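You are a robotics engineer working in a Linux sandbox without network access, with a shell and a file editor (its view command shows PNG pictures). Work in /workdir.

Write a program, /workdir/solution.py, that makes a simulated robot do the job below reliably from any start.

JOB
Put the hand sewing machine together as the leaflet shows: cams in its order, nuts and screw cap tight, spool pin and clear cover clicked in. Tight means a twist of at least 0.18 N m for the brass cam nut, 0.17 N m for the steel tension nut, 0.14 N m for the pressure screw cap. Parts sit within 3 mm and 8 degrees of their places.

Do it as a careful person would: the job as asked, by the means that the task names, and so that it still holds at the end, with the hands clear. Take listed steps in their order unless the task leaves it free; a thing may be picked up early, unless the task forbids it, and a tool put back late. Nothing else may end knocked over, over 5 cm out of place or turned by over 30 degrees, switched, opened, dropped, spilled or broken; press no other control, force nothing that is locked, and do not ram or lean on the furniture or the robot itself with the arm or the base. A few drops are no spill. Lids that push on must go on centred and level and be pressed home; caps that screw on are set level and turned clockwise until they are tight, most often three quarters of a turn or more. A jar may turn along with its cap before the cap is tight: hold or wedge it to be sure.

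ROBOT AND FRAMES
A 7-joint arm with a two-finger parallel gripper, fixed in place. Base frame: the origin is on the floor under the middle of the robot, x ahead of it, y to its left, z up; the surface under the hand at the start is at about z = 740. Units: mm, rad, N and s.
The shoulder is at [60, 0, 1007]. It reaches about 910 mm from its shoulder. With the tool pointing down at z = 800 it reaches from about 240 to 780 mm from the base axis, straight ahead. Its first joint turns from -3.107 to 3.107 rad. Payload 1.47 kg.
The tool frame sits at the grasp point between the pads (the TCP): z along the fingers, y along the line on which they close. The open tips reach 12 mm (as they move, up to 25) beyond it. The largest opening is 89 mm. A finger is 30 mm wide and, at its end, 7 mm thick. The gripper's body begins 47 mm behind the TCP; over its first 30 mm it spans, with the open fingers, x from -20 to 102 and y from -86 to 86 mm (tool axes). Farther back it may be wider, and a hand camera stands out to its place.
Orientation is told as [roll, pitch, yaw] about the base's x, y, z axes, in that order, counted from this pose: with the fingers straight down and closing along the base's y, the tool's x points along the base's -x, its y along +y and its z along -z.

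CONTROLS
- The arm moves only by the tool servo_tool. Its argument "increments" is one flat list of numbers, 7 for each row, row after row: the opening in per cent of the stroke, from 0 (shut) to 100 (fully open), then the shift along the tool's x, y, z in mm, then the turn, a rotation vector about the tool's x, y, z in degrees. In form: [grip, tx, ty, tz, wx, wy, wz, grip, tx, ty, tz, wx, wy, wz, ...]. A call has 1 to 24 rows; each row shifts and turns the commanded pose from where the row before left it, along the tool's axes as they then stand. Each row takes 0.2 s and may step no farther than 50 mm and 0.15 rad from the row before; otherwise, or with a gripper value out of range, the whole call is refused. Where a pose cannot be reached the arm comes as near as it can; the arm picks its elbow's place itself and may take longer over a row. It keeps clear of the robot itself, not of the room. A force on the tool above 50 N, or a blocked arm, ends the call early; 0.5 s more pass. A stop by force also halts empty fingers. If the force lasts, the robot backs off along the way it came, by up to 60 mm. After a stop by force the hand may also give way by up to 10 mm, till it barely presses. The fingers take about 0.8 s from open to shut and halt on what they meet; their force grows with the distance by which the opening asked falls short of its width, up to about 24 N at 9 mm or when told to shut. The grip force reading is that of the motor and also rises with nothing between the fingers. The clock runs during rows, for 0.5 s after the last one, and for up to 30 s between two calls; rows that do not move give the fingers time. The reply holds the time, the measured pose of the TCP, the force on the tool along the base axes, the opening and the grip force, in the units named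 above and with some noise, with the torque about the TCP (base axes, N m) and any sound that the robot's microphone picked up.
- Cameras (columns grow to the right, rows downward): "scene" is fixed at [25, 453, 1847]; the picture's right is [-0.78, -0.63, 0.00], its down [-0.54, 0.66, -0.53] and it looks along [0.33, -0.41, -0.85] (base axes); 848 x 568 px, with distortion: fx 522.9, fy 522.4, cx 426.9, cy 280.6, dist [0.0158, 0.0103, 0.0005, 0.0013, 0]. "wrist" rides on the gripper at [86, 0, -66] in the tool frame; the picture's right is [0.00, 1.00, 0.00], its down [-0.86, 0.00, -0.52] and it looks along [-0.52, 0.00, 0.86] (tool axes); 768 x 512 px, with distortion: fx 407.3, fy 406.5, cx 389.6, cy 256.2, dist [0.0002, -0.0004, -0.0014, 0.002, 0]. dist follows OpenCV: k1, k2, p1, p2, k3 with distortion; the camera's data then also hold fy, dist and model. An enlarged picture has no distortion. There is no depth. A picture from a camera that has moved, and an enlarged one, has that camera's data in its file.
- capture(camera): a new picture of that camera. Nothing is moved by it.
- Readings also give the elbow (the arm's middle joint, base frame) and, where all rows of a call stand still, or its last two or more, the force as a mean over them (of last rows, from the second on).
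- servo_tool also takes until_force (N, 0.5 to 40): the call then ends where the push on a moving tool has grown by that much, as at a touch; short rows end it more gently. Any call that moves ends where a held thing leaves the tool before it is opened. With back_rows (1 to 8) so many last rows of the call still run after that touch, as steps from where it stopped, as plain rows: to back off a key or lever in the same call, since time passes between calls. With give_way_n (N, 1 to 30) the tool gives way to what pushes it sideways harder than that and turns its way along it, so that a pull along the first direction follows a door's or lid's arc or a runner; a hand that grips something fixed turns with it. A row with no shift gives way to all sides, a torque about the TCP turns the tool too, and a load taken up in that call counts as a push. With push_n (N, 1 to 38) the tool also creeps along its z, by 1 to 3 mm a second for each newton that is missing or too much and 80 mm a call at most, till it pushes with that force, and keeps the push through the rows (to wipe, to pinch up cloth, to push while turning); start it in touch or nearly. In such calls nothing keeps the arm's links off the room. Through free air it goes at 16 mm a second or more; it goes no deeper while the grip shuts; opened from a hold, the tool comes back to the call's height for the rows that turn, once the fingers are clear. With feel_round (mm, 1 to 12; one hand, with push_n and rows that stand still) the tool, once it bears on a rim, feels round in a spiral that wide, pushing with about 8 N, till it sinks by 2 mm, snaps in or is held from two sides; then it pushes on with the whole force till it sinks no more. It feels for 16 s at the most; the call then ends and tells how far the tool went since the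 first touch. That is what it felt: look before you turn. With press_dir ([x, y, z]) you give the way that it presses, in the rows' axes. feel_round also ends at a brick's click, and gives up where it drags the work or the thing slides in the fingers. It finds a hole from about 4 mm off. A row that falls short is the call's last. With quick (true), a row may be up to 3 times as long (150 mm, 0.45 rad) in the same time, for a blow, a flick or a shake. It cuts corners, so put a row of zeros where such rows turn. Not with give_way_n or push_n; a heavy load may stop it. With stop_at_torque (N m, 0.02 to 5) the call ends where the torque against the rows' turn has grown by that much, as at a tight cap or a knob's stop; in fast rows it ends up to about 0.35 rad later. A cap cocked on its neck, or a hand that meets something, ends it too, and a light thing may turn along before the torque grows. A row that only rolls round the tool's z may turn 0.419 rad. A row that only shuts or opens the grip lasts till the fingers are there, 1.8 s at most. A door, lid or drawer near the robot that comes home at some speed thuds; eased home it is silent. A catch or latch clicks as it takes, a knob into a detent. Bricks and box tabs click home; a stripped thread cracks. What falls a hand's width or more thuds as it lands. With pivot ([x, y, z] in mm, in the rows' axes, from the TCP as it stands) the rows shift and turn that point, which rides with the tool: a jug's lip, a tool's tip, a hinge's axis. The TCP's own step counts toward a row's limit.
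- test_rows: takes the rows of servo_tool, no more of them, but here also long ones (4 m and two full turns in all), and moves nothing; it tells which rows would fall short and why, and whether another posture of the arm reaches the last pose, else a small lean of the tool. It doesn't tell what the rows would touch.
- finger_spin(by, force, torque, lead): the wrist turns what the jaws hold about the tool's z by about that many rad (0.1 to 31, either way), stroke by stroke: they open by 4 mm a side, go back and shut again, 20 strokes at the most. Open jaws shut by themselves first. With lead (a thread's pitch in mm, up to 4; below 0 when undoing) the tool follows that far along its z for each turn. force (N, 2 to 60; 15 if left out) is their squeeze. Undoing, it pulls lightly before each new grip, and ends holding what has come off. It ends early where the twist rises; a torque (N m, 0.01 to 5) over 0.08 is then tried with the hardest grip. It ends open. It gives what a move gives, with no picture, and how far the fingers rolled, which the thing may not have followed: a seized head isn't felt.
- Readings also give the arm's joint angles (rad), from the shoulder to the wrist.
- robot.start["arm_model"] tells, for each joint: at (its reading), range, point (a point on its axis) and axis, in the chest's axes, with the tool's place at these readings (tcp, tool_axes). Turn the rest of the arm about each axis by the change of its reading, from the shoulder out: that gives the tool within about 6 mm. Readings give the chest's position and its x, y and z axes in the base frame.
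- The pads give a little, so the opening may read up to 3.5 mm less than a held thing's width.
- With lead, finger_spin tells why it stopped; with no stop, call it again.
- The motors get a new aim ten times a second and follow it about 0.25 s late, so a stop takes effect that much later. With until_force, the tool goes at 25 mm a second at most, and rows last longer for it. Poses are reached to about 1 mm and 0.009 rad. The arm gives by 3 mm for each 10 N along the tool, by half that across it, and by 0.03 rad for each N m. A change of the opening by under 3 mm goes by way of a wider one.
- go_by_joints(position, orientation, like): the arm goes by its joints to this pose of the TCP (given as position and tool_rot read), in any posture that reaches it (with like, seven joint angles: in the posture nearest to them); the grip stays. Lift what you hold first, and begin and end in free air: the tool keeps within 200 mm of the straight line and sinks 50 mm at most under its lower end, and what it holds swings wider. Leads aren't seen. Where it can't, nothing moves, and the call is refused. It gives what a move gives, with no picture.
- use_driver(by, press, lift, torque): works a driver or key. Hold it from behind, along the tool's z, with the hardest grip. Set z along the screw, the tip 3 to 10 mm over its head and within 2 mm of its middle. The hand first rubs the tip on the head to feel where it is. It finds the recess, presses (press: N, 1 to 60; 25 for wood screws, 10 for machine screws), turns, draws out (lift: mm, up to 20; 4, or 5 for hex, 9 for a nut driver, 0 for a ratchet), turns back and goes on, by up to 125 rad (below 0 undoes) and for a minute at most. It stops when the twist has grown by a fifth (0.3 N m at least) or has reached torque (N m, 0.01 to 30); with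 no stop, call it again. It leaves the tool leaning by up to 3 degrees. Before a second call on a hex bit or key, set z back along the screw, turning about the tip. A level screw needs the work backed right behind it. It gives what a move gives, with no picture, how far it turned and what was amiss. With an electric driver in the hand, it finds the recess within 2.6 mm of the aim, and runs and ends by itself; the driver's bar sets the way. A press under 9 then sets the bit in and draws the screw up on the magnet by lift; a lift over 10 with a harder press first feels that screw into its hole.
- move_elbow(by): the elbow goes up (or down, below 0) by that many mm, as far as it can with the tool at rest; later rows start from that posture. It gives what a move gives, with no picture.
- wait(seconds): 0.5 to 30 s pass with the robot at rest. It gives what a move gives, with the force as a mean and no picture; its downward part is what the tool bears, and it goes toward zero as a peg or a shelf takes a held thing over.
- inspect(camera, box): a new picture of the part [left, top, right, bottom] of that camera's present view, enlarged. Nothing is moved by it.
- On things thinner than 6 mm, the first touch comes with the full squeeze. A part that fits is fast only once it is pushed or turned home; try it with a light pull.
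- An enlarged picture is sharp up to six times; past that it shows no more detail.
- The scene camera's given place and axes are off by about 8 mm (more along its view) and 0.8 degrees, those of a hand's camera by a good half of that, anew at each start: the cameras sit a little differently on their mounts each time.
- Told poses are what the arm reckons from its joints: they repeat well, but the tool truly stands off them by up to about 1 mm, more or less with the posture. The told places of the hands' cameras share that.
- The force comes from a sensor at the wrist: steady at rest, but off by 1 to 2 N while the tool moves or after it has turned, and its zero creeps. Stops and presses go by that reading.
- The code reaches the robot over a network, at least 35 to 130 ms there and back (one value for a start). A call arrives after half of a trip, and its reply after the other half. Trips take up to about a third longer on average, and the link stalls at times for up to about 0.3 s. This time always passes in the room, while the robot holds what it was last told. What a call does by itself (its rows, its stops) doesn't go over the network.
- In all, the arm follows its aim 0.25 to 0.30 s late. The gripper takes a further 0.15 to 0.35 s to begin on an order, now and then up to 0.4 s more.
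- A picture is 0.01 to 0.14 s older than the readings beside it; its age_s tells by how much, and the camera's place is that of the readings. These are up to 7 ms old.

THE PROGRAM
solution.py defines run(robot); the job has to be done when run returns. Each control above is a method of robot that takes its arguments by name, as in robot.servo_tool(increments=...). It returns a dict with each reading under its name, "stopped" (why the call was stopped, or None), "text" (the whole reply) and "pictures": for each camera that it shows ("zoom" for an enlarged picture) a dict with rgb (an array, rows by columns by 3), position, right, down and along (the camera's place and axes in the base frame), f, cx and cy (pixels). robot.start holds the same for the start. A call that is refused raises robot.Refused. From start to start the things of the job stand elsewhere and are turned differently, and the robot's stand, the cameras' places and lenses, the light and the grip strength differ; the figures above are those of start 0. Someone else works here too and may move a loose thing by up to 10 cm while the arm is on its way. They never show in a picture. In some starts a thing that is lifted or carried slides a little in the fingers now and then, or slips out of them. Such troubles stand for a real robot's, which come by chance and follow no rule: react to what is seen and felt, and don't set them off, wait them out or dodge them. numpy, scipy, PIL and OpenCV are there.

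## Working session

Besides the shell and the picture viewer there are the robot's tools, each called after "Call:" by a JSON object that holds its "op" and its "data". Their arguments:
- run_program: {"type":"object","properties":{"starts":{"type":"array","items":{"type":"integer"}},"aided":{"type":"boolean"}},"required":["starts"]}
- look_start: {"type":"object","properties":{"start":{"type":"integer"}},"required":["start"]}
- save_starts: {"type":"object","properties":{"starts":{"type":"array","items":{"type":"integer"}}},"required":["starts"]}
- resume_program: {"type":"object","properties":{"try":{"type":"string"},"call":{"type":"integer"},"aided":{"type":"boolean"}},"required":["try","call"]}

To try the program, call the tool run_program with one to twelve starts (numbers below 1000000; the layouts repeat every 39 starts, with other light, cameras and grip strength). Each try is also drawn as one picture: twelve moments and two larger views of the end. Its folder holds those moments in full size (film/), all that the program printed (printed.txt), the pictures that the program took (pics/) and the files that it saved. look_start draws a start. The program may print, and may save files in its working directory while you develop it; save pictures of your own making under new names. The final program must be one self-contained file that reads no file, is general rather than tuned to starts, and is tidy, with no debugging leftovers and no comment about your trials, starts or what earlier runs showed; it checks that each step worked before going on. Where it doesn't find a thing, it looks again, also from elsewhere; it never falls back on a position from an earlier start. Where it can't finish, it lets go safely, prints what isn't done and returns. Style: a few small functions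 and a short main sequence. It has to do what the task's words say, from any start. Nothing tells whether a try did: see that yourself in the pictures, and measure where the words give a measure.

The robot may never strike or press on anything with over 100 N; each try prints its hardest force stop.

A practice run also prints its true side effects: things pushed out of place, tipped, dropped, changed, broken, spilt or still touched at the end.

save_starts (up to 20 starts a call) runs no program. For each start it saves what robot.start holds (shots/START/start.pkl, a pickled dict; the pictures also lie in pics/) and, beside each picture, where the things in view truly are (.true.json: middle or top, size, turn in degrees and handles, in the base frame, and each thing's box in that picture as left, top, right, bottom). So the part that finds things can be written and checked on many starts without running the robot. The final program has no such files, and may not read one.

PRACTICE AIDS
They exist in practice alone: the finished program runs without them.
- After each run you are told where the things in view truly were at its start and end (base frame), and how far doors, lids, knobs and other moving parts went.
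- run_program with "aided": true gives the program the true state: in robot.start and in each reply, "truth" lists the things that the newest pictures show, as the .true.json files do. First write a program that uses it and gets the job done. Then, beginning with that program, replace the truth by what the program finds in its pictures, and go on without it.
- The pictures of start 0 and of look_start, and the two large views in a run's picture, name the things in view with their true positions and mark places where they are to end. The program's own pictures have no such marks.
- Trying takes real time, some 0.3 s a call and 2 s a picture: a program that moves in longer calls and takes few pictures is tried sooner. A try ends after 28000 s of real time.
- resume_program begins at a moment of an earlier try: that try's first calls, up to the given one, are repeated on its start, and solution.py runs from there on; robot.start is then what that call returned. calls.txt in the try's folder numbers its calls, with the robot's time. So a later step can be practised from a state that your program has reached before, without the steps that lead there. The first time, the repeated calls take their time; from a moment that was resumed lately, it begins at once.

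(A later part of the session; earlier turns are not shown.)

```bash
cd /workdir && cat src/b_machine.py src/c_table.py src/d_parts.py
```

```text
# ---------------------------------------------------------------- the machine
# Its frame: origin on the table under the middle of the bed, x towards the hand wheel, y to the back.

BED = 60.5
PITCH = 13.177
MARKS = grid((np.arange(24) - 11.5) * PITCH, [-66.03, 66.03], BED).reshape(-1, 3)  # the gold diamonds on the bed
STUD, TENSION, PIN_HOLE, SHAFT = -68.4, -8.4, 53.6, 120.6
WELL = (-132.4, -4.0)
TIGHT = 0.22                        # N m, more than any nut needs
FINGERS = np.concatenate([line(np.multiply(a, [1, side, 1]), np.multiply(b, [1, side, 1])) for side in (-1, 1) for a, b in (
    ([14.3, 47.7, 11], [14.3, 50.2, 11]), ([9, 44.45, 10.5], [-8, 44.45, 10.5]), ([14.5, 52.5, 7], [14.5, 52.65, -5]))])


def goldness(colours):
    return np.nan_to_num(np.minimum(colours[..., 0], colours[..., 1]) - colours[..., 2])


def peaks(score, floor, spacing):
    """Rows and columns of the local maxima above `floor`, best first."""
    tops = (score >= cv2.dilate(score, np.ones((spacing, spacing), np.uint8))) & (score > floor)
    rows, columns = np.nonzero(tops)
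    order = np.argsort(-score[rows, columns])
    return rows[order], columns[order]


def find_marks(view):
    """The machine's frame as one picture shows it, and how many of the diamonds agree."""
    points = grid(np.arange(0, 860), np.arange(-500, 760), TABLE + BED)
    colours = view.sample(points)
    gold = cv2.GaussianBlur(goldness(colours), (0, 0), 1.8)
    xx, yy, xy = (cv2.Sobel(gold, -1, *order) / 4 for order in ((2, 0), (0, 2), (1, 1)))
    blobs = points[peaks(-(xx + yy) / 2 - np.hypot((xx - yy) / 2, xy), 0.5, 7)][:400, :2]
    grey = np.nan_to_num(colours.mean(-1), nan=255).astype(np.uint8)
    dark = cv2.medianBlur(grey[::2, ::2], 25).T < 0.7 * np.median(view.rgb)
    best = (0, 0.0, np.zeros(2))
    for yaw in np.radians(np.arange(0, 180)):
        votes = (blobs[:, None] - (MARKS @ turn(yaw).T)[:, :2]).reshape(-1, 2)
        count = np.histogram2d(*votes.T, dark.shape, [[0, 860], [-500, 760]])[0]
        count = cv2.blur(count, (3, 3)) * dark
        if count.max() > best[0]:
            best = (count.max(), yaw, np.array(np.unravel_index(count.argmax(), count.shape)) * 2 + [1, -499])
    _, yaw, middle = best
    yaw += np.pi * (np.sin(azimuth(middle) - yaw) < 0)
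    x = np.r_[middle, TABLE, yaw]
    for _ in range(2):
        marks, pixels = measure_marks(view, Frame(x[:3], turn(x[3])))
        if len(marks) > 5:
            x = least_squares(lambda x: np.arcsinh(view.pixel(Frame(x[:3], turn(x[3])).out(marks)) - pixels).ravel(), x).x
    frames = [Frame(x[:3] + turn(x[3]) @ [k * PITCH, 0, 0], turn(x[3])) for k in range(-4, 5)]
    counts = [len(measure_marks(view, frame)[0]) for frame in frames]
    return frames[int(np.argmax(counts))], max(counts)


def measure_marks(view, machine):
    """Those diamonds that show near their expected places, and their exact pixels."""
    patch = grid(np.linspace(-PITCH / 2, PITCH / 2, 27), np.linspace(-5, 5, 21), 0)
    marks, pixels = [], []
    for mark in MARKS:
        middle = mark
        for _ in range(3):
            gold = goldness(view.sample(machine.out(middle + patch)))
            gold -= (gold[:, :4].mean(1) + gold[:, -4:].mean(1))[:, None] / 2
            weight = np.maximum(gold - gold.max() / 3, 0)[..., None] + 1e-9
            middle = middle + (weight * patch).sum((0, 1)) / weight.sum()
        spread = np.sqrt((weight * patch ** 2).sum((0, 1)) / weight.sum())[:2]
        if gold.max() > 14 and np.linalg.norm(middle - mark) < 3.5 and 0.6 < spread.min() < spread.max() < 2.2:
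            marks.append(mark)
            pixels.append(view.pixel(machine.out(middle)))
    return np.array(marks).reshape(-1, 3), np.array(pixels).reshape(-1, 2)


def calibrate(views, mount, machine):
    """The camera's true mount and the machine's exact frame, fitted to the open fingers and the diamonds.

    The first three views are from above. Also tells whether the diamonds in the other views bear the fit out."""
    def unpack(x):
        fitted = mount.nudged(x[:3], x[3:6])
        for view in views:
            view.eye = view.tool.chain(fitted)
        return fitted, Frame(x[6:9], turn(x[9]))

    def misses(x):
        frame = unpack(x)[1]
        errors = [(view.pixel(frame.out(marks)) - pixels).ravel() / 0.5 for view, marks, pixels in seen]
        errors += [misfit(view, view.tool.out(FINGERS), found) / 0.2 for view, found in zip(views, traced)]
        return np.r_[np.arcsinh(np.concatenate(errors)), x[:3] / 2, x[3:6] / 0.004, (x[8] - TABLE) * 3]

    x = np.r_[np.zeros(6), machine.origin, machine.yaw]
    seen = [(view, *measure_marks(view, find_marks(view)[0])) for view in views[:3]]
    needed = max(1.5 * sum(len(marks) for _, marks, _ in seen), 100)
    for reach in (0, 4, 2, 1):
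        traced = [view.trace(view.tool.out(FINGERS), reach) for view in views if reach]
        x = least_squares(misses, x, x_scale='jac', ftol=1e-4).x
        fitted, machine = unpack(x)
        seen = [(view, *measure_marks(view, machine)) for view in views]
    return fitted, machine, sum(len(marks) for _, marks, _ in seen) > needed


# ---------------------------------------------------------------- the table and its trays

BENCH = (-488, 620, -229, 330)      # the table top in the machine's frame
TRAY = (90.0, 164.0)                # half a tray's width and length
TRAY_FLOOR, TRAY_RIM = 9.0, 14.5
MACHINE = [(-186, -160.4, -101, 101, BED), (-104.4, 186, -101, 101, BED), (-186, 0, -101, -32, BED), (-186, 0, 24, 101, BED),
           (-186, 0, -101, 101, 54.7), (-93, -44, -23, 23, 225), (-44, 86, -22, 22, 214), (86, 156, -35, 35, 225),
           (158, 180, -30, 30, 252), (158, 180, -48, 48, 244),
           (158, 180, -63, 63, 230), (180, 200, -68, 16, 205), (200, 250, -63, -53, 146)]
POSTS = [(STUD, 4, 237), (TENSION, 3, 262), (TENSION, 15, 225), (PIN_HOLE, 18, 225), (SHAFT, 7, 277)]


def mosaic(views, points):
    """The median colour that the views show at each point; NaN where none shows it."""
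    layers = np.sort([view.sample(points) for view in views], 0)
    count = np.isfinite(layers).sum(0, keepdims=True)
    return (np.take_along_axis(layers, (count - 1) // 2, 0)[0] + np.take_along_axis(layers, count // 2, 0)[0]) / 2


def tint(colours):
    """Logarithms of red over green, blue over green, and green."""
    red, green, blue = np.moveaxis(np.log(np.asarray(colours) + 4.0), -1, 0)
    return np.stack([red - green, blue - green, green], -1)


def find_trays(views, machine, white):
    """The frames of the two wooden trays, one at each end of the machine."""
    trays = []
    for xs in (np.arange(-500, -150, 2), np.arange(150, 620, 2)):
        points = grid(xs, np.arange(-260, 200, 2), TRAY_RIM)
        colour = tint(mosaic(views, machine.out(points))) - white
        wood = np.nan_to_num(np.clip((colour[..., 0] - colour[..., 1] - 0.45) * 5, -1, 1))
        patch, best = grid(np.arange(-130, 131, 2), np.arange(-200, 201, 2), 0), (-np.inf,)
        for yaw in np.radians(np.arange(-25, 26)):
            beyond = (np.abs(patch @ turn(yaw))[..., :2] - TRAY).max(-1)
            score = fftconvolve(wood, np.clip(-beyond, -1, 1) * (np.abs(beyond) < 10), 'same')
            best = max(best, (score.max(), yaw, score.argmax()))
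        trays.append(Frame(machine.out(points.reshape(-1, 3)[best[2]] * [1, 1, 0]), machine.axes @ turn(best[1])))
    return trays


# ---------------------------------------------------------------- the parts

ANY_WAY = STANDING, LYING, INVERTED = 0.0, QUARTER, np.pi
FAINT = 0.06                        # the squared slope at which an edge counts half


class Kind:
    """The shape and look of a part. Its frame has the origin at the middle of its foot and z along its axis.

    section  its cross-section as radius, height, radius, height, ...
    creases  which corners of the section show as circles; `edges` are further edges
    grip     the lowest and highest level for the fingertips; `width` is its width there
    colour   its tint against the table, seen from above at the radius and level `patch`
    face     what shows best from above, where that is not its top
    rests    the ways it may lie, the usual one first; `perch` is the height of the stand that it is laid out on
    period   the turn that leaves it alike, 0 if it is round"""

    def __init__(self, name, section, creases, grip, colour, patch, rests=ANY_WAY, edges=(), face=None, width=None,
                 perch=0.0, period=0.0):
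        self.name, self.grip, self.colour, self.patch, self.rests = name, grip, colour, patch, rests
        self.section, self.period, self.perch = np.reshape(section, (-1, 2)).astype(float), period, perch
        self.radius, self.height = self.section.max(0)
        self.width = width or 2 * self.radius
        self.edges = np.concatenate([*edges, *(rim(*self.section[k]) for k in creases)])
        self.face = self.edges[self.edges[:, 0, 2] == self.height] if face is None else np.concatenate(face)
        cells = cv2.fillPoly(np.zeros((360, 120), np.uint8), [np.int32(self.section * 4 + [0.5, 4.5])], 1)
        self.solid = cv2.erode(cells, np.ones((3, 3))) * ('clear' not in name)

    def outline(self, frame, eye):
        """The edges that show from `eye` when the part is at `frame`."""
        eye, edges = frame.into(eye), [self.edges]
        for (r0, z0), (r1, z1) in pairwise(self.section):
            grazing = (r0 + (r1 - r0) / (z1 - z0) * (eye[2] - z0)) / (np.hypot(*eye[:2]) + 1e-6) if z1 > z0 + 3 else 1
            if abs(grazing) < 1 and not (self.period and r0 > 15):
                sides = [turn(np.arctan2(eye[1], eye[0]) + sign * np.arccos(grazing)) for sign in (-1, 1)]
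                edges += [line(side @ [r0, 0, z0], side @ [r1, 0, z1], int((z1 - z0) / 1.5)) for side in sides]
        edges = np.concatenate(edges)
        x, y, z = (edges[:, :1] + unit(eye - edges[:, :1]) * np.geomspace(0.7, 70, 24)[:, None]).T
        across_axis = np.maximum(abs(x), abs(y)) if self is PLATE else np.hypot(x, y)
        hidden = self.solid[np.clip(z * 4 + 4.5, 0, 359).astype(int), np.minimum(across_axis * 4 + 0.5, 119).astype(int)]
        return frame.out(edges[~hidden.any(0)])

    def middle(self, frame):
        return frame.out(0, 0, self.height / 2)

    def resting(self, place, yaw, rest):
        """The part's frame when it lies that way with its middle over a place."""
        axes = attitude(yaw, rest) * [1, -1, -1]
        return Frame(place + UP * (self.radius if rest == LYING else self.height / 2) - axes[:, 2] * self.height / 2, axes)

    def bulk(self, frame):
        """The obstacles that the part makes."""
        middle = Frame(self.middle(frame), turn(frame.yaw))
        if not frame.upright:
            return [Block(middle, self.height / 2, self.radius, self.radius)]
        return [Block(middle, 0, 0, self.height / 2, self.width / 2)] + [Block(frame, 25, 25, 6)] * (self is PLATE)


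def cam(name, lobes, colour):
    return Kind(name + ' cam', [5, 0, 21, 0, 21, 8, 5, 8], (), (1.5, 4), colour, (13, 8), [STANDING],
                [rim(19.7, 8, lobes), rim(19.7, 0, lobes), *[square(5.27, 8)] * 3], period=QUARTER)


def nut(name, neck, radius, colour):
    section = [3.4, 0, neck, 0, neck, 2.4, radius, 2.8, radius, 12.1, radius - 0.7, 13, 4, 13, 3.3, 12.1]
    return Kind(name, section, (0, 1, 3, 5, 6, 7), (3, 7.5), colour, (8.5, 13), face=[rim(radius - 0.4, 13), rim(3.9, 13)])


CAMS = [cam('blue', 12, (-0.34, 0.65, -0.86)), cam('green', 24, (-0.69, -0.38, -0.42)), cam('red', 16, (1.09, 0, -1.2)),
        cam('white', 8, (0.03, 0, 0.21)), cam('yellow', 4, (0.25, -1.12, -0.07))]
BRASS_NUT = nut('brass cam nut', 9.3, 13.6, (0.24, -1, -0.2))
STEEL_NUT = nut('steel tension nut', 8.2, 12.1, (0.03, 0, -0.1))
CASE = Kind('bobbin case', [0, 0, 15.7, 0, 16.7, 1.3, 16.8, 15.1, 12.1, 15.1, 10.9, 12.9, 10.9, 2, 0, 2], (1, 2, 3, 4, 5),
            (8.5, 10), (0, 0.04, -0.8), (14.5, 15))
BOBBIN = Kind('bobbin', [3.2, 0, 10.35, 0, 10.35, 0.8, 9.6, 0.8, 9.6, 9.9, 10.35, 9.9, 10.35, 10.9, 3.2, 10.9],
              (0, 1, 3, 5, 6, 7), (5.5, 7), (0.03, 0, -0.2), (7, 11), [STANDING, LYING])
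PLATE = Kind('cover plate', [0, 0, 25, 0, 25, 6, 6, 6, 6, 17.3, 5.3, 18, 0, 18], (3, 5), (11, 12.5), (0.03, 0.02, -0.1),
             (16, 6), [STANDING], [square(25.1, 6), square(25.1, 0.8)], [square(25.1, 6), rim(6, 6)], 12, period=QUARTER)
COVER = Kind('clear cover', [24, 0, 27, 0, 27, 57.6, 25.4, 60, 0, 60, 0, 58, 23, 58], (0, 1, 3, 6), (38, 46),
             (0.16, -0.3, -0.4), (15, 0), face=[rim(27, 0), rim(23.6, 0)])
DISC = Kind('tension disc', [3.4, 0, 14, 0, 14, 2.8, 4.3, 4.1, 3.4, 3.2], (0, 1, 2, 3, 4), (-2, 0.5), (0.03, 0, -0.2), (9, 3),
            [STANDING], face=[rim(14, 2), rim(4.2, 4)], perch=7)
CUP = Kind('spring cup', [4, 0, 11.9, 0, 12, 8.8, 10.8, 12.5, 8, 16.1, 4.4, 16.1, 3.4, 15.1], (0, 1, 4, 5, 6), (3, 7),
           (0.04, 0, -1.3), (8, 16), face=[rim(8, 16), rim(4.4, 16), rim(11.7, 11)])
CAP = Kind('screw cap', [4, 0, 8.5, 0, 8.5, 8, 12.2, 9.2, 12.2, 20.9, 10.5, 22.9, 0, 22.9], (0, 1, 3, 4, 5), (10, 16),
           (0.07, -0.1, 0.17), (7, 23), face=[rim(12, 22), rim(10.5, 23)])
PIN = Kind('spool pin', [0, 0, 2.4, 0, 2.5, 11, 4, 11, 4, 73.5, 2, 77, 0, 77], (1, 3, 5), (27, 59),
           (0.35, -0.41, -0.72), (10, 11.5), [STANDING, LYING], face=[square(13.5, 11.5)], perch=3.5)
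FELT = Kind('spool felt', [4.6, 0, 16.7, 0, 16.7, 4.9, 5.3, 4.9, 4.5, 4.1], (0, 1, 2, 4), (-2, 1), (1.15, 0, -1.4), (11, 5),
            [STANDING], face=[rim(16.7, 5), rim(4.5, 5)], perch=7)
SPOOL = Kind('thread spool', [4.5, 0, 15, 0, 15, 3, 14.4, 3.5, 14.4, 52.6, 15, 53, 15, 56, 5.7, 56, 4.6, 55],
             (0, 1, 2, 5, 6, 8), (26, 44), (0.03, 0, 0.2), (10, 56), [STANDING, LYING], face=[rim(15, 56), rim(4.6, 56)])
HANDLE = Kind('crank handle', [4.3, 0, 9, 0, 10.8, 9, 11.2, 19, 11.2, 31, 10.8, 41, 9, 50, 4.3, 50], (0, 1, 6, 7), (20, 25),
              (0.45, -0.59, -0.74), (6, 11), [LYING, STANDING])
HANDLE.face = HANDLE.outline(HANDLE.resting(0, 0, LYING), 400 * UP)
KINDS = [*CAMS, CASE, BOBBIN, PLATE, BRASS_NUT, COVER, DISC, DISC, CUP, CAP, STEEL_NUT, PIN, FELT, SPOOL, HANDLE]


def edge_field(colours, blur):
    """Edge directions as complex numbers of twice their angle, of size 1 at most."""
    logs = cv2.GaussianBlur(np.log(colours + 8), (0, 0), blur)
    slope = (cv2.Sobel(logs, -1, 1, 0) + 1j * cv2.Sobel(logs, -1, 0, 1)) * np.hypot(blur, 0.8)
    field = np.nan_to_num((slope ** 2).sum(-1))
    return field / (np.abs(field) + FAINT)


def across(edges):
    """What the edge field reads on flat edge elements."""
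    along = edges[..., 1, :] - edges[..., 0, :]
    return -np.exp(2j * np.arctan2(along[..., 1], along[..., 0]))


def stamp(edges, values):
    """A filter kernel, a millimetre to the cell, that averages these values along an outline."""
    where = edges[:, 0, 1::-1]
    size = int(np.abs(where).max()) + 2
    kernel = np.zeros((2 * size + 1,) * 2, np.float32)
    for corner in product((0, 1), (0, 1)):
        cell = np.floor(where).astype(int) + corner
        np.add.at(kernel, tuple((cell + size).T), values * np.prod(1 - np.abs(where - cell), 1) / len(edges))
    return kernel


def discord(kind, colours, white):
    """How unlike a kind's own colour these colours are."""
    off = np.linalg.norm(np.nan_to_num(tint(colours) - white - kind.colour, nan=1.0) * [1, 1, 0.35], axis=-1)
    return 0.6 * off * (1 + off)


def likeness(kind, colours, white):
    """How well a kind's face and colour fit at each point of a top view, and its best turn there."""
    field, best, turns = edge_field(colours, 0.6), np.full(colours.shape[:2], -1.0), np.zeros(colours.shape[:2])
    for yaw in np.arange(0, {PIN: QUARTER, HANDLE: np.pi}.get(kind, kind.period or 0.01), QUARTER / 18):
        edges = kind.face @ turn(yaw).T
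        score = sum(cv2.filter2D(part(field), -1, stamp(edges, part(across(edges))), borderType=cv2.BORDER_CONSTANT)
                    for part in (np.real, np.imag))
        turns[score > best], best = yaw, np.maximum(best, score)
    return best - cv2.filter2D(discord(kind, colours, white), -1, stamp(rim(kind.patch[0], 0), 1.0)), turns


def locate(kind, view, expected, pivot, spread):
    """Fit a part to a close picture. It may be off `expected` by `spread`: three shifts and three turns of `pivot`.

    Returns its frame and the share of its edges that the picture bears out, with all directions counting alike."""
    spread, inner = np.array(spread, float), pivot.relate(expected)
    steps = [size * np.arange(-(span // size), span // size + 1) for span, size in zip(spread, [1, 1, 1, 0.07, 0.07, 0.05])]
    shifts, best = np.array(list(product(*steps[:3]))), (-np.inf,)
    field = edge_field(view.colours, 0.35 * view.focal[0] / np.linalg.norm(expected.origin - view.eye.origin))

    def frame(x):
        return pivot.nudged(x[:3], x[3:]).chain(inner)

    for spin in product(*steps[3:]):
        edges = kind.outline(frame(np.r_[0, 0, 0, spin]), view.eye.origin)
        pixels = view.pixel(edges[:, 0] + (shifts @ pivot.axes.T)[:, None]).round().astype(int)
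        seen = field[pixels[..., 1] % len(field), pixels[..., 0] % len(field[0])] * view.holds(pixels)
        tries = np.c_[shifts, np.tile(spin, (len(shifts), 1))]
        score = (seen * across(view.pixel(edges)).conj()).real.mean(1) - 0.06 * np.linalg.norm(tries / (spread + 1e-6), axis=1)
        best = max(best, (score.max(), *tries[score.argmax()]))
    x, trust = np.array(best[1:]), np.maximum(spread / [8, 8, 8, 8, 8, 3], [0.02, 0.02, 0.02, 1e-4, 1e-4, 1e-4])
    for reach in (1.2, 0.7, 0.5):
        edges = frame(x).into(kind.outline(frame(x), view.eye.origin))
        traced = view.trace(frame(x).out(edges), reach)
        x = least_squares(lambda x: np.r_[np.arcsinh(misfit(view, frame(x).out(edges), traced) / 0.15) / 2, x / trust],
                          x, x_scale=trust, ftol=1e-4).x
    borne_out, shown = (np.abs(misfit(view, frame(x).out(edges), traced)) < 0.3) & (traced[2] > 0), view.holds(traced[0])
    found, due = (abs(np.linalg.det(normals.T @ normals)) for normals in (traced[1][borne_out], traced[1][shown]))
    return frame(x), np.sqrt(found / (due + 1)) * min(2 * shown.mean(), 1)
```

```bash
cd /workdir && cat src/e_bench.py src/f_plan.py
```

```text
# ---------------------------------------------------------------- the work place

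OVERHEAD = [(0, 0, -0.65), (80, -1.2, -0.55), (-100, 1.2, -0.55)]  # views of the machine: x, turn and lean
ROUNDABOUT = [(-370, -20, -0.45), (-150, -100, -0.1), (-200, 180, -0.55), (120, 180, -0.55), (150, -100, -0.1),
              (420, -40, -0.4), (420, 110, -0.55)]                 # views of the table: x, y and lean
SHEET = (0, 425, 0, 303, 4)         # the leaflet, from its lower left corner
ICONS = [(405, 265), (78, 197), (159, 197), (241, 197), (323, 198)]  # where its five cam steps show their parts
LIKELY, CLEAR, SURE = 0.33, 0.55, 0.65  # shares of a part's edges that a picture must bear out


class Part:
    """A loose part. It has a frame while its place is known, and a hold (its frame within the tool's) while it is held."""

    def __init__(self, kind):
        self.kind, self.frame, self.hold, self.fast = kind, None, None, False
        self.guesses = []           # frames where it may be, the likeliest first
        self.shunned = []           # headings of the hand that did not work


class Bench:
    """What is known of the machine, the trays and the parts."""

    def __init__(self, arm):
        self.arm, self.loose, self.fixed = arm, [Part(kind) for kind in KINDS], []
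        arm.unfold()
        self.find_machine()
        self.sheet, self.cams = read_leaflet(arm, self.machine)
        self.study([view.without([box(self.machine, *size) for size in MACHINE] + [box(self.sheet, *SHEET)])
                    for view in self.first_views])
        self.take_stock()

    def find_machine(self):
        """Find the machine, and calibrate the camera on it."""
        arm = self.arm
        for side in (0.4, 0.9, -0.1, 0.6, 0.15):
            machine, count = find_marks(arm.look_from(np.r_[SHOULDER[:2], TABLE + 570] + turn(side) @ [400, 0, 0], side, -0.6))
            if count >= 12:
                machine = find_marks(arm.look_from(machine.out(0, 0, 480), machine.yaw + QUARTER, -0.65))[0]
                self.lookouts = [(machine.out(u, 0, 485), machine.yaw + QUARTER + askew, lean) for u, askew, lean in OVERHEAD]
                self.lookouts += [(machine.out(u, v, 490), azimuth(machine.out(u, v, 0)), lean) for u, v, lean in ROUNDABOUT]
                self.first_views = self.look_around()
                mount, machine, sound = calibrate(self.first_views, arm.mount, machine)
                if sound:
                    arm.mount, self.machine = mount, machine
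                    return
        raise Failed('the machine was not found')

    def look_around(self):
        """Pictures of the whole table, taken with the hand open."""
        self.arm.opening = STROKE
        self.arm.rise()
        return [self.arm.look_from(*lookout) for lookout in self.lookouts]

    def study(self, views):
        """Find the trays, and guess where the parts are."""
        bare = self.machine.out(grid(np.arange(-220, 220, 5), np.r_[-220:-130:5, 130:300:5], 0))
        self.white = np.nanmedian(tint(mosaic(views, bare)), (0, 1))
        self.trays = find_trays(views, self.machine, self.white)
        self.assign(sorted(self.sightings(views), key=lambda sighting: -sighting[0]))

    def in_recess(self, points):
        open_still = any(part.kind is PLATE for part in self.loose)
        return (np.abs(self.machine.into(points)[..., :2] - WELL) < 22).all(-1) & open_still

    def on_floor(self, points):
        """The points, set down on the table, tray or bed that lies there."""
        height = TRAY_FLOOR * sum((np.abs(tray.into(points))[..., :2] < TRAY).all(-1) for tray in self.trays)
        on_bed = (np.abs(self.machine.into(points)[..., :2]) < (180, 95)).all(-1)
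        height = np.where(on_bed, BED - 4 * self.in_recess(points), height)
        return points * [1, 1, 0] + np.multiply.outer(self.machine.origin[2] + height, UP)

    def floor_grid(self, step):
        return self.on_floor(self.machine.out(grid(np.arange(*BENCH[:2], step), np.arange(*BENCH[2:], step), 0)))

    def sightings(self, views):
        """The likeliest frames of each part as it is laid out, as (score, part's number, frame)."""
        points, mosaics, found = self.floor_grid(1), {}, []
        room = np.min([np.abs(Block(tray, TRAY[0] - 2, TRAY[1] - 2, 99).distance(points)) for tray in self.trays], 0)
        for number, kind in enumerate(KINDS):
            level = round((kind.patch[1] + kind.perch) / 3) * 3
            if level not in mosaics:
                mosaics[level] = mosaic(views, points + level * UP)
            score, turns = likeness(kind, mosaics[level], self.white)
            for at in list(zip(*peaks(np.where(room > kind.width / 2 - 2, score, -9), -0.2, 25)))[:8]:
                frame = kind.resting(points[at] + kind.perch * UP, self.machine.yaw + turns[at], kind.rests[0])
                found.append((score[at], number, frame))
        return found

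    def assign(self, sightings):
        """Hand the parts their guesses, headed by places of their own that together fit best."""
        sites, ranks, scores = [], {}, np.full((len(KINDS), len(sightings) + len(KINDS)), -0.2)
        for score, number, frame in sightings:
            middle = KINDS[number].middle(frame)[:2]
            site = next((k for k, other in enumerate(sites) if np.linalg.norm(middle - other) < 20), len(sites))
            sites += [middle] * (site == len(sites))
            if score > scores[number, site]:
                scores[number, site], ranks[number, site] = score, len(self.loose[number].guesses)
                self.loose[number].guesses.append(frame)
        for number, site in zip(*linear_sum_assignment(scores, maximize=True)):
            self.loose[number].guesses.insert(0, self.loose[number].guesses.pop(ranks.get((number, site), 0)))

    def take_stock(self):
        """Make sure of each part's place, and note the stands."""
        for part in sorted(self.loose, key=lambda part: azimuth(part.guesses[0].origin)):
            part.frame = best_of(self.examine(part.kind, [frame]) for frame in part.guesses)
            if part.frame and part.kind.perch:
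                height, radius = (15, 19) if part.kind is PIN else (part.kind.perch, 10)
                self.fixed.append(Block(Frame(self.on_floor(part.frame.origin), np.eye(3)), 0, 0, height, radius))

    def peer(self, point, size):
        """An enlarged, slanting picture of a place, from high up and from the side that is away from the machine."""
        eye = self.machine.into(point)
        eye = self.machine.out(eye[0] + np.copysign(0.45, eye[0]) * (490 - eye[2]), eye[1], 490)
        heading = (azimuth(point) + azimuth(eye)) / 2
        for _ in range(3):
            lean = np.clip(-0.4 - np.arctan2((point - eye) @ turn(heading)[:, 0], (eye - point)[2]), -0.9, 0.1)
            eye = within_reach(eye - attitude(heading, lean) @ LENS, heading, lean) + attitude(heading, lean) @ LENS
        self.arm.opening = STROKE
        self.arm.rise()
        self.arm.place_eye(eye, heading, lean)
        return self.arm.look_at(point, size)

    def examine(self, kind, frames, reach=12):
        """Look whether a part lies near one of these frames; returns the best fit and its support."""
        middle = kind.middle(frames[0])
        if any(part.frame and np.linalg.norm((part.kind.middle(part.frame) - middle)[:2]) < 12 for part in self.loose):
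            return None, 0.0
        view = self.peer(middle, reach + 8 + np.hypot(kind.radius, kind.height / 2))
        fits = [locate(kind, view, frame, Frame(kind.middle(frame), np.eye(3)),
                       (reach, reach, 0, 0, 0, kind.period / 2 if frame.upright else np.pi)) for frame in frames]
        return self.vet(kind, view, *max(fits, key=lambda fit: fit[1]))

    def vet(self, kind, view, frame, support):
        """A fit, without support if it is of a coloured part and the colour is wrong."""
        wrong = kind in (*CAMS, FELT) and discord(kind, view.sample(frame.out(rim(*kind.patch))), self.white).mean() > 0.9
        return frame, 0.0 if wrong else support

    def changes(self, kind):
        """Places where edges show that were not there at first, the plainest first."""
        points, news = self.floor_grid(1.5), []
        for first, view in zip(self.first_views, self.look_around()):
            before, after = (v.sample(points + 6 * UP) for v in (first, view.without(self.fixed)))
            old, new = np.abs(edge_field(before, 0.6)), np.abs(edge_field(after + 0 * cv2.GaussianBlur(before, (5, 5), 0), 0.6))
            fresh = np.maximum(new - cv2.dilate(old, np.ones((3, 3))) - 0.15, 0)
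            news.append(cv2.GaussianBlur(fresh, (0, 0), 4 + kind.radius / 3))
        return points[peaks(np.sort(news, 0)[-2:].mean(0), 0.002, 25)][:6]

    def obstacles(self):
        """Everything that the hand must keep off."""
        machine = self.machine
        blocks = [box(machine, *size) for size in MACHINE] + self.fixed
        blocks += [Block(Frame(machine.out(u, 0, 0), machine.axes), 0, 0, top, radius) for u, radius, top in POSTS]
        blocks += [box(machine, -900, 900, 350, 500, 900), box(machine, 680, 800, -500, 500, 900),
                   box(self.sheet, *SHEET), Block(Frame(SHOULDER * [1, 1, 0], np.eye(3)), 0, 0, 1090, 80)]
        for tray, side in product(self.trays, (-1, 1)):
            blocks += [Block(tray.nudged([side * (TRAY[0] - 2.5), 0, 0], np.zeros(3)), 3, TRAY[1], TRAY_RIM),
                       Block(tray.nudged([0, side * (TRAY[1] - 2.5), 0], np.zeros(3)), TRAY[0], 3, TRAY_RIM)]
        return blocks + [block for part in self.loose if part.frame for block in part.kind.bulk(part.frame)]

    def floors(self):
        """The table and the trays' floors, a little sunk, since the fingertips may come close to them."""
        return [box(self.machine, *BENCH, -2)] + [Block(tray, *TRAY, TRAY_FLOOR - 2) for tray in self.trays]

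    def free_spots(self):
        """The roomiest places within easy reach to set a part down, the best first."""
        points = self.floor_grid(10)
        room = np.min([block.distance(points) for block in self.obstacles()], 0)
        room = np.minimum(room, -Block(self.machine.nudged([66, 50, 0], np.zeros(3)), 550, 270, 999).distance(points))
        awkward = np.abs(np.linalg.norm((points - SHOULDER)[..., :2], axis=-1) - 450)
        return points[peaks(np.minimum(room, 70) - 0.02 * awkward - np.maximum(awkward - 150, 0), 30, 11)][:4]


def best_of(fits, enough=SURE):
    """The frame of the first sure fit, else of the best likely one, else None."""
    best = (None, LIKELY)
    for fit in fits:
        best = max(best, fit, key=lambda fit: fit[1])
        if best[1] > enough:
            break
    return best[0]


def read_icons(view, sheet):
    """How badly the cams' colours fit the icons at best, the leaflet's frame there, and the cams' order."""
    colours = tint(cv2.GaussianBlur(view.sample(sheet.out(grid(np.arange(-100, 500), np.arange(0, 300), 0))), (9, 7), 0))[..., :2]
    colours = np.nan_to_num(colours - np.nanmedian(colours[:, 100:450], (0, 1)), nan=9)
    unlike = np.array([cv2.erode(np.linalg.norm(colours - kind.colour[:2], axis=2), np.ones((9, 9))) for kind in CAMS])
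    best = (np.inf,)
    for du, dv in product(range(-150, 80, 2), range(-14, 15, 2)):
        cost = np.array([unlike[:, v + dv, 100 + u + du] for u, v in ICONS])
        steps, order = linear_sum_assignment(cost)
        best = min(best, (cost[steps, order].max(), du, dv, list(order)))
    return best[0], Frame(sheet.out(*best[1:3], 0), sheet.axes), [CAMS[k] for k in best[3]]


def read_leaflet(arm, machine):
    """The frame of the leaflet, which leans behind the right tray, and the cams in its order."""
    sheet = machine.chain(Frame([238, 158, 0], Rotation.from_euler('x', 1.02).as_matrix()))
    for u, v in ((430, 20), (380, -20), (480, 40)):
        arm.look_from(machine.out(u, v, 520), machine.yaw + QUARTER, -0.9)
        error, *found = read_icons(arm.look_at(sheet.out(200, 200, 0), 190), sheet)
        if error < 0.45:
            return found
    raise Failed('the leaflet could not be read')


# ---------------------------------------------------------------- choosing grasps and routes

Grasp = namedtuple('Grasp', 'start hold goal')  # the part's frame where it lies, within the tool's, and where it is to go
GAP = 7.0                           # the fingers open this much wider than a part
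WRIST = 2.6                         # the hand turns this far either way
LEAN = 1.05                         # and leans this far
NOTCH = QUARTER / 9
LINKS = np.array([(0, -38, 36), (0, 0, 36), (0, 45, 36), (40, 48, 34), (80, 35, 36), (125, 12, 42), (170, 0, 47), (250, 0, 48),
                  (250, 60, 48)])   # spheres that cover the forearm: how far behind the wrist joint, how far right, radius


def fingertip(opening):
    """How far the fingertips reach beyond the tool's origin."""
    return np.sqrt(55 ** 2 - (opening / 2 - 8.5) ** 2) - 29.8


def hand(opening):
    """Spheres that cover the hand, as rows of centre and radius in the tool frame."""
    tip, y = fingertip(opening), opening / 2
    half = [(x, y + 3.5, tip - z, 3.5) for x in (-11.5, -4, 4, 11.5) for z in (3.5, 13)]
    half += [(x, y + 7.5, tip - z, 7.5) for x in (-8, 8) for z in (27, 40)]
    half += [(0, y + 26, tip - 62, 18), (0, 40, -67, 20), (0, 12, -67, 20), (0, 25, -110, 38), (82, 6, -74, 22),
             (55, 0, -100, 20), (-40, 15, -132, 30), (0, 0, -180, 50), (0, 0, -250, 56)]
    return np.concatenate([half, np.multiply(half, [1, -1, 1, 1])])


def clearance(blocks, spheres, points, heading, lean, reserve=0):
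    """The room between each block and the arm with the tool at each point; far below zero where the arm cannot do it."""
    axes, (wrist, forearm, _) = attitude(heading, lean), skeleton(points, heading, lean)
    right = unit(np.cross(axes[:, 2], points - wrist))
    links = wrist[:, None] - LINKS[:, :1] * forearm[:, None] + LINKS[:, 1:2] * right[:, None]
    centres = np.concatenate([points[:, None] + spheres[:, :3] @ axes.T, links], 1)
    room = np.min([block.distance(centres) - np.r_[spheres[:, 3], LINKS[:, 2]] for block in blocks], 2)
    span = np.linalg.norm(wrist - SHOULDER, axis=1)
    return np.where((SHORTEST < span) & (span < LONGEST - reserve) & (np.abs(heading - azimuth(wrist)) < WRIST), room, -99)


def pose_for(frame, hold):
    """The tool's pose that has a held part at `frame`."""
    heading, lean = bearing(frame.axes @ hold.axes.T, azimuth(frame.origin))
    return frame.origin - attitude(heading, lean) @ hold.origin, heading, lean


def options(bench, kind, frame, pitch, feet, shunned=()):
    """For each notch round a part that is held at a pitch to its axis: the room of each foot, and the awkwardness."""
    near = [block for block in bench.obstacles() + bench.floors() if block.distance(frame.origin + 100 * UP) < 300]
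    room, cost, spheres = np.full((36, len(feet)), -99.0), np.zeros((36, 1)), hand(kind.width + GAP)
    square_to_it = kind is not PLATE and bench.in_recess(frame.origin)
    for notch in range(0, 36, 18 if not frame.upright else 9 if square_to_it else 1):
        axes = frame.axes @ attitude(notch * NOTCH, pitch)
        heading, lean = bearing(axes, azimuth(frame.origin))
        if abs(lean) < LEAN:
            room[notch] = clearance(near, spheres, frame.origin - feet @ axes.T, heading, lean, 10).min(0)
            cost[notch] = 0.1 * (heading - azimuth(frame.origin)) ** 2 + 2 * sum(abs(wrap(heading - h)) < 0.5 for h in shunned)
    return room, cost


def tilt(frame, pitch):
    """How far the hand must lean at the least to hold a part at that pitch."""
    return min(abs(bearing(frame.axes @ attitude(side, pitch), 0)[1]) for side in (0, np.pi))


def plan(bench, part, goal, period):
    """The best grasp that takes a part to the frame `goal`, turned to within `period` of it, or None."""
    kind, best = part.kind, (-np.inf, None)
    starts = [part.frame] + [part.frame.nudged([0, 0, kind.height], [0, np.pi, 0])] * (kind is HANDLE)
    depths = (0, kind.grip[1] - kind.grip[0]) if part.frame.axes[2, 2] > 0.7 else (3, 3 + kind.radius / 5)
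    shifts, depths = np.array(list(product([0, -4, 4, -8, 8, -11, 11], np.linspace(*depths, 4)))).T
    allowed = (np.arange(36)[:, None, None] - np.arange(36)[:, None]) % max(round(period / NOTCH), 1) == 0
    ways = [(2 * (tilt(start, pitch) + tilt(goal, pitch)) + 0.1 * abs(tilt(start, pitch) - tilt(goal, pitch)), pitch, k)
            for pitch in np.arange(-32, 32) * np.pi / 32 for k, start in enumerate(starts)]
    for price, pitch, k in sorted(ways):
        if best[0] > 5.5 - price or price > 4 * LEAN:
            break
        feet = np.c_[shifts, 0 * shifts, fingertip(kind.width) - depths] - kind.grip[1] * attitude(0, pitch)[2]
        first_room, first_cost = options(bench, kind, starts[k], pitch, feet, part.shunned)
        last_room, last_cost = options(bench, kind, goal, pitch, feet)
        room = np.minimum(first_room[:, None], last_room + 2)
        merit = np.minimum(room, 4.5) + np.clip(room - 4.5, 0, 10) / 50 + depths / (depths.max() + 1) - 0.08 * np.abs(shifts)
        merit = np.where(allowed & (room > 1), merit - first_cost[:, None] - last_cost - price, -np.inf)
        first, last, foot = np.unravel_index(merit.argmax(), merit.shape)
        if merit.max() > best[0]:
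            best = (merit.max(), Grasp(starts[k], Frame(feet[foot], attitude(first * NOTCH, pitch).T),
                                       Frame(goal.origin, goal.axes @ turn((last - first) * NOTCH))))
    return best[1]


def profile(blocks, spheres, corners):
    """The lowest safe poses along straight lines through `corners`, closer together near the ends; None if there are none."""
    marks = np.r_[0, np.cumsum(np.linalg.norm(np.diff(corners, axis=0) * [1, 1, 0, 130, 130], axis=1) + 1e-6)]
    ways = marks[-1] * (1 - np.cos(np.linspace(0, np.pi, int(marks[-1] / 32) + 2))) / 2
    poses = np.transpose([np.interp(ways, marks, values) for values in corners.T])
    levels = corners[-1, 2] + 15 * np.arange((corners[:, 2].min() - corners[-1, 2]) // 15, (TRAVEL + 40 - corners[-1, 2]) / 15)
    first, last = (clearance(blocks, spheres, pose[None, :3], *pose[3:]) for pose in corners[[0, -1]])
    free = np.array([(clearance(blocks, spheres, grid(*pose[:2, None], 0)[0] + levels[:, None] * UP, *pose[3:])
                      > np.clip(np.minimum(first + 0.4 * way, last + 0.4 * (marks[-1] - way)) - 1, 1, 20)).all(0)
                     for way, pose in zip(ways, poses)])
    lowest = np.pad(free.argmax(1), 1, 'edge')
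    lowest = np.max([lowest[:-2], lowest[1:-1], lowest[2:]], 0)
    lowest = np.minimum(np.maximum.accumulate(lowest), np.maximum.accumulate(lowest[::-1])[::-1])
    poses[:, 2] = np.maximum(levels[lowest], np.where(ways < 20, corners[0, 2] + 20, 0))
    return np.r_[corners[:1], poses, corners[-1:]] if free[np.arange(len(free)), lowest].all() else None


def route(bench, part, start, end):
    """Poses that carry a part from one pose to another, lifting it no more than is needed; None if there are none."""
    load = part.hold.out(np.r_[part.kind.edges[::9, 0], [[0, 0, 0]]])
    spheres = np.r_[hand(part.kind.width), np.c_[load, 0 * load[:, 0]]]
    blocks = [block for block in bench.obstacles() if block.height != TRAY_RIM] + [box(bench.machine, *BENCH, TRAY_RIM)]
    blocks += [block._replace(height=block.height - 12, rounding=block.rounding + 100) for other in bench.loose
               if other.frame and other.kind.height > 20 for block in other.kind.bulk(other.frame)]  # it may have been moved
    start, end = np.r_[start], np.r_[end]
    detours = [[end + np.r_[bench.machine.axes @ turn(k * np.pi / 4) @ [160, 0, 0], (start - end)[3:] / 4]] for k in range(8)]
    routes = [profile(blocks, spheres, np.array([start, *via, end])) for via in [[], *detours]]
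    return min((poses for poses in routes if poses is not None), default=None,
               key=lambda poses: np.linalg.norm(np.diff(poses[:, :3], axis=0), axis=1) @ (poses[1:, 2] - TABLE))
```

```bash
cd /workdir && cat src/g_skills.py src/h_job.py
```

```text
# ---------------------------------------------------------------- handling a part

def holding(arm, kind):
    return -4 - 4 * (kind in CAMS) < arm.width - kind.width < 2 and arm.opening < arm.width


def check_hold(arm, part):
    if not holding(arm, part.kind):
        raise Failed(f'the {part.kind.name} is not in the fingers')


def sight(bench, part, grasp):
    """Hover over a part, and measure it from close by."""
    arm, kind, (point, heading, lean) = bench.arm, part.kind, pose_for(grasp.start, grasp.hold)
    arm.rise()
    arm.opening = kind.width + GAP
    if not arm.travel(point + 85 * UP, heading, lean):
        raise Failed(f'the arm did not get to the {kind.name}')
    pivot = Frame(kind.middle(grasp.start), np.eye(3))
    view = arm.look_at(pivot.origin, 22 + np.hypot(kind.radius, kind.height / 2))
    spread = (10, 10, 0, 0, 0, 0.15 * bool(kind.period or not grasp.start.upright))
    frame, support = bench.vet(kind, view, *locate(kind, view, grasp.start, pivot, spread))
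    if support < LIKELY:
        raise Failed(f'the {kind.name} is not where it was seen')
    return frame


def take(bench, part, grasp):
    """Close the fingers on a part."""
    arm, kind = bench.arm, part.kind
    part.guesses.insert(0, part.frame)
    part.shunned.append(pose_for(grasp.start, grasp.hold)[1])
    frame = sight(bench, part, grasp)
    point, heading, lean = pose_for(frame, grasp.hold)
    above = frame.out(kind.edges[:, 0])[:, 2].max() + 12 + fingertip(kind.width) * np.cos(lean) + 15 * abs(np.sin(lean))
    if arm.steer([*point[:2], above], heading, lean, until_force=8):
        arm.advance((point[2] - arm.tool.origin[2]) * UP, 5)
    if arm.tool.origin[2] > point[2] + min(2 + kind.height / 8, 5):
        raise Failed(f'the way to the {kind.name} is blocked')
    arm.grip(0)
    check_hold(arm, part)
    hold = arm.tool.relate(frame)
    part.hold, part.frame = Frame(hold.origin * [1, 0, 1], hold.axes), None
    part.guesses[0] = frame
    part.shunned.pop()


def feel_hold(arm, part):
    """Measure the hold anew, since a part may slide in the fingers. Too little shows of the pin for that."""
    kind, expected = part.kind, arm.tool.chain(part.hold)
    if kind is PIN:
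        return
    pivot = Frame(expected.out(0, 0, kind.grip[1]), turn(arm.heading))
    view = arm.look_at(expected.out(0, 0, min(kind.height / 2, 25)), 40)
    slide = 5 + 0.3 * (kind.height if expected.upright else kind.width)
    frame, support = locate(kind, view, expected, pivot, (4, 0.9, slide, 0, 0.22, 0.15 * bool(kind.period or not expected.upright)))
    if support > LIKELY:
        part.hold = arm.tool.relate(frame)


def present(bench, part, goal, way):
    """Carry a part to `goal`, which lies in free air, arriving against the direction `way`."""
    arm, pose = bench.arm, pose_for(goal.moved(8 * way), part.hold)
    poses = route(bench, part, (arm.point, arm.heading, arm.lean), pose)
    arrived = arm.travel(*pose) if poses is None else arm.follow(poses[1:])
    if arrived and holding(arm, part.kind):
        feel_hold(arm, part)
        arrived = arm.steer(*pose_for(goal, part.hold))
    check_hold(arm, part)
    if not arrived:
        raise Failed(f'the {part.kind.name} could not be carried there')


def release(arm, part):
    arm.grip(max(arm.width, part.kind.width) + GAP - 1)
    arm.move(arm.point + 24 * UP, step=12)
    part.hold = None


def put_down(bench, part, frame):
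    """Set a held part down gently at a frame."""
    present(bench, part, frame.moved(18 * UP), UP)
    bench.arm.advance(-22 * UP, 3)
    release(bench.arm, part)
    part.guesses.insert(0, frame)


def let_go(bench, part):
    """Put back what is still held, and take the hand away."""
    arm = bench.arm
    if part.hold and holding(arm, part.kind):
        try:
            put_down(bench, part, part.guesses[0])
        except Failed:
            arm.advance(-400 * UP * holding(arm, part.kind), 3)
    release(arm, part)
    arm.rise()
    part.frame = None


# ---------------------------------------------------------------- fitting the parts
# A seat has the frame that its part is to have, and these lengths along that frame's axis: `mouth`, where the part's
# foot meets the post or hole, and `slack`, how far short of its place the part may be let go.

Seat = namedtuple('Seat', 'kind frame mouth slack fasten')
ATTEMPTS = 9                        # at each step


def lift_of(arm, part, seat):
    """How far the held part is short of its seat."""
    return seat.frame.into(arm.tool.out(part.hold.origin))[2]


def thread_on(arm, part, seat, feel):
    """Slide a part on to its post or into its hole, feeling that far round where it catches; True if it went."""
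    inward, lift = -seat.frame.axes[:, 2], np.inf
    while lift_of(arm, part, seat) < lift - 2:
        arm.advance(inward * (lift_of(arm, part, seat) - max(seat.slack - 5, -1)), 6)
        lift = lift_of(arm, part, seat)
        if holding(arm, part.kind) and lift > seat.slack and not arm.snapped:
            arm.press(inward, 8, feel_round=feel)
        check_hold(arm, part)
        if lift_of(arm, part, seat) <= seat.slack or arm.snapped:
            return arm.snapped or np.hypot(*seat.frame.into(arm.tool.out(part.hold.origin))[:2]) < 2 + feel
    return False


def click(arm, part, seat):
    """Press a part home till it is heard to snap in."""
    for force in (18, 28):
        if not arm.snapped:
            arm.press(-UP, force)
    return arm.snapped


def tighten(arm, part, seat):
    """Run a nut down in light strokes, and tighten it with the full grip."""
    kind, ahead, lift = part.kind, azimuth(seat.frame.origin), max(lift_of(arm, part, seat), 0)
    for _ in range(26):
        arm.grip(kind.width + 6)
        arm.move(seat.frame.out(0, 0, lift + kind.grip[0] + 1 + fingertip(kind.width)), lean=0)
        arm.roll(ahead + 1.9, 0.41)
        arm.grip(kind.width - 5.5)
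        if not holding(arm, kind):
            break
        if not arm.roll(ahead - 1.5, 0.41, stop_at_torque=0.11):
            arm.grip(0)
            if not arm.roll(arm.heading - 0.8, 0.05, stop_at_torque=TIGHT):
                return True
        lift = max(lift - (ahead + 1.9 - arm.heading) / (2 * np.pi), 0)
    return False


def seats(bench):
    """The leaflet's steps, in their order."""
    steps = [(CASE, (*WELL, 39), 54.7, 14.5, None), (BOBBIN, (*WELL, 42), 55, 12.5, None), (PLATE, (*WELL, 54.7), BED, 2, None)]
    steps += [(kind, (SHAFT, 0, 225 + 8 * k), 277, 3, None) for k, kind in enumerate(bench.cams)]
    steps += [(BRASS_NUT, (SHAFT, 0, 265), 277, 7.5, tighten), (COVER, (SHAFT, 0, 225), 277, 4, click),
              (DISC, (TENSION, 0, 226), 262, 8, None), (DISC, (TENSION, 0, 231), 262, 7.5, None),
              (CUP, (TENSION, 0, 235), 262, 3, None), (CAP, (STUD, 0, 225.5), 237, 6, tighten),
              (STEEL_NUT, (TENSION, 0, 251), 262, 7.5, tighten), (PIN, (PIN_HOLE, 0, 214), 225, 4.5, click),
              (FELT, (PIN_HOLE, 0, 225), 291, 14, None), (SPOOL, (PIN_HOLE, 0, 230), 291, 4, None)]
    upright = [Seat(kind, bench.machine.nudged(place, np.zeros(3)), top - place[2], *rest) for kind, place, top, *rest in steps]
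    return upright + [Seat(HANDLE, bench.machine.nudged([197.5, -58, 140.7], [0, QUARTER, 0]), 51, 2, None)]


def on_post(seat, frame):
    """How far short of its seat a part is that sits on its post or in its hole; None if it is elsewhere."""
    x, y, lift = seat.frame.into(frame.origin)
    return lift if np.hypot(x, y) < 4 and -2.8 < lift < seat.mouth and frame.axes[:, 2] @ seat.frame.axes[:, 2] > 0.9 else None


def look_on_post(bench, seat, view=None):
    """The best fit of a part on its post, and its support."""
    kind, frame = seat.kind, seat.frame
    view = view or bench.peer(frame.out(0, 0, (seat.mouth + kind.height) / 2), 10 + kind.radius + (seat.mouth + kind.height) / 3)
    frame, support = bench.vet(kind, view, *locate(kind, view, frame, frame, (1.9, 1.9, seat.mouth, 0, 0, kind.period / 2)))
    return frame, support * (on_post(seat, frame) is not None)


def search(bench, part, seat):
    """Fits of a missing part: on its post, where it last lay, where the table has changed, and at the other guesses."""
    kind = part.kind
    frame, support = look_on_post(bench, seat)
    yield frame, support * (support > CLEAR or part.fast)
    yield bench.examine(kind, part.guesses[:1])
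    for place in bench.changes(kind):
        yield bench.examine(kind, [kind.resting(place, 0, rest) for rest in kind.rests], 14 + 0.3 * max(kind.width, kind.height))
    for frame in part.guesses[-7:]:
        yield bench.examine(kind, [frame])


def grasp_for(bench, part, seat):
    """A grasp that takes a part to its seat, or None after moving the part to where it is easier to grasp."""
    kind, goal = part.kind, seat.frame.moved(max(seat.slack - 4, 1) * seat.frame.axes[:, 2])
    grasp = plan(bench, part, goal, kind.period)
    if grasp:
        return grasp
    for rest, place in product(kind.rests, bench.free_spots()):
        grasp = plan(bench, part, kind.resting(place, azimuth(place), rest), 0)
        if grasp:
            take(bench, part, grasp)
            return put_down(bench, part, grasp.goal)
    raise Failed(f'the {kind.name} cannot be grasped')


def install(bench, part, seat, grasp):
    """Take a part, fit it, let it go, and look where it is."""
    arm, kind, outward = bench.arm, part.kind, seat.frame.axes[:, 2]
    take(bench, part, grasp)
    goal, lift = Frame(seat.frame.origin, grasp.goal.axes), on_post(seat, part.guesses[0])
    for feel in (3, 4, 6):
        if lift is None or feel > 3:
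            present(bench, part, goal.moved((seat.mouth + 9) * outward), outward)
        else:
            arm.steer(*pose_for(goal.moved((lift + 2 * bool(kind.period)) * outward), part.hold), until_force=10)
        if thread_on(arm, part, seat, feel):
            break
        arm.advance((seat.mouth + 17 - lift_of(arm, part, seat)) * outward, 15)
    else:
        raise Failed(f'the {kind.name} does not go on')
    part.fast = bool(seat.fasten and seat.fasten(arm, part, seat))
    release(arm, part)
    arm.move(within_reach(arm.point + 60 * UP, arm.heading, arm.lean))
    view = arm.look_at(kind.middle(seat.frame), 25 + kind.radius + kind.height / 3)
    part.frame = best_of([look_on_post(bench, seat, view)])


def in_place(part, seat):
    lift, period = on_post(seat, part.frame), part.kind.period
    askew = period and abs(wrap(part.frame.yaw - seat.frame.yaw, period))
    return lift is not None and lift < 2.8 and askew < 0.1 and (part.fast or not seat.fasten)


def do_step(bench, seat):
    """Work at one step of the leaflet until its part is seen to be in place."""
    part = next(part for part in bench.loose if part.kind is seat.kind)
    bench.arm.heard = ''
    for _ in range(ATTEMPTS):
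        try:
            part.frame = part.frame or best_of(search(bench, part, seat), SURE + 0.1 * len(part.shunned))
            if not part.frame:
                raise Failed(f'the {part.kind.name} was not found')
            if in_place(part, seat):
                bench.loose.remove(part)
                bench.fixed += part.kind.bulk(seat.frame)[:1]
                return True
            grasp = grasp_for(bench, part, seat)
            if grasp:
                install(bench, part, seat, grasp)
        except Failed as trouble:
            print(f'trying again: {trouble}')
            let_go(bench, part)
    return False


def run(robot):
    arm = Arm(robot)
    try:
        bench = Bench(arm)
        steps = seats(bench)
        while steps and do_step(bench, steps[0]):
            steps.pop(0)
        print('not fitted: ' + ', '.join(seat.kind.name for seat in steps) if steps else 'the machine is put together')
    except (Failed, robot.Refused) as trouble:
        print(f'the machine is not put together: {trouble}')
    arm.rise()
```

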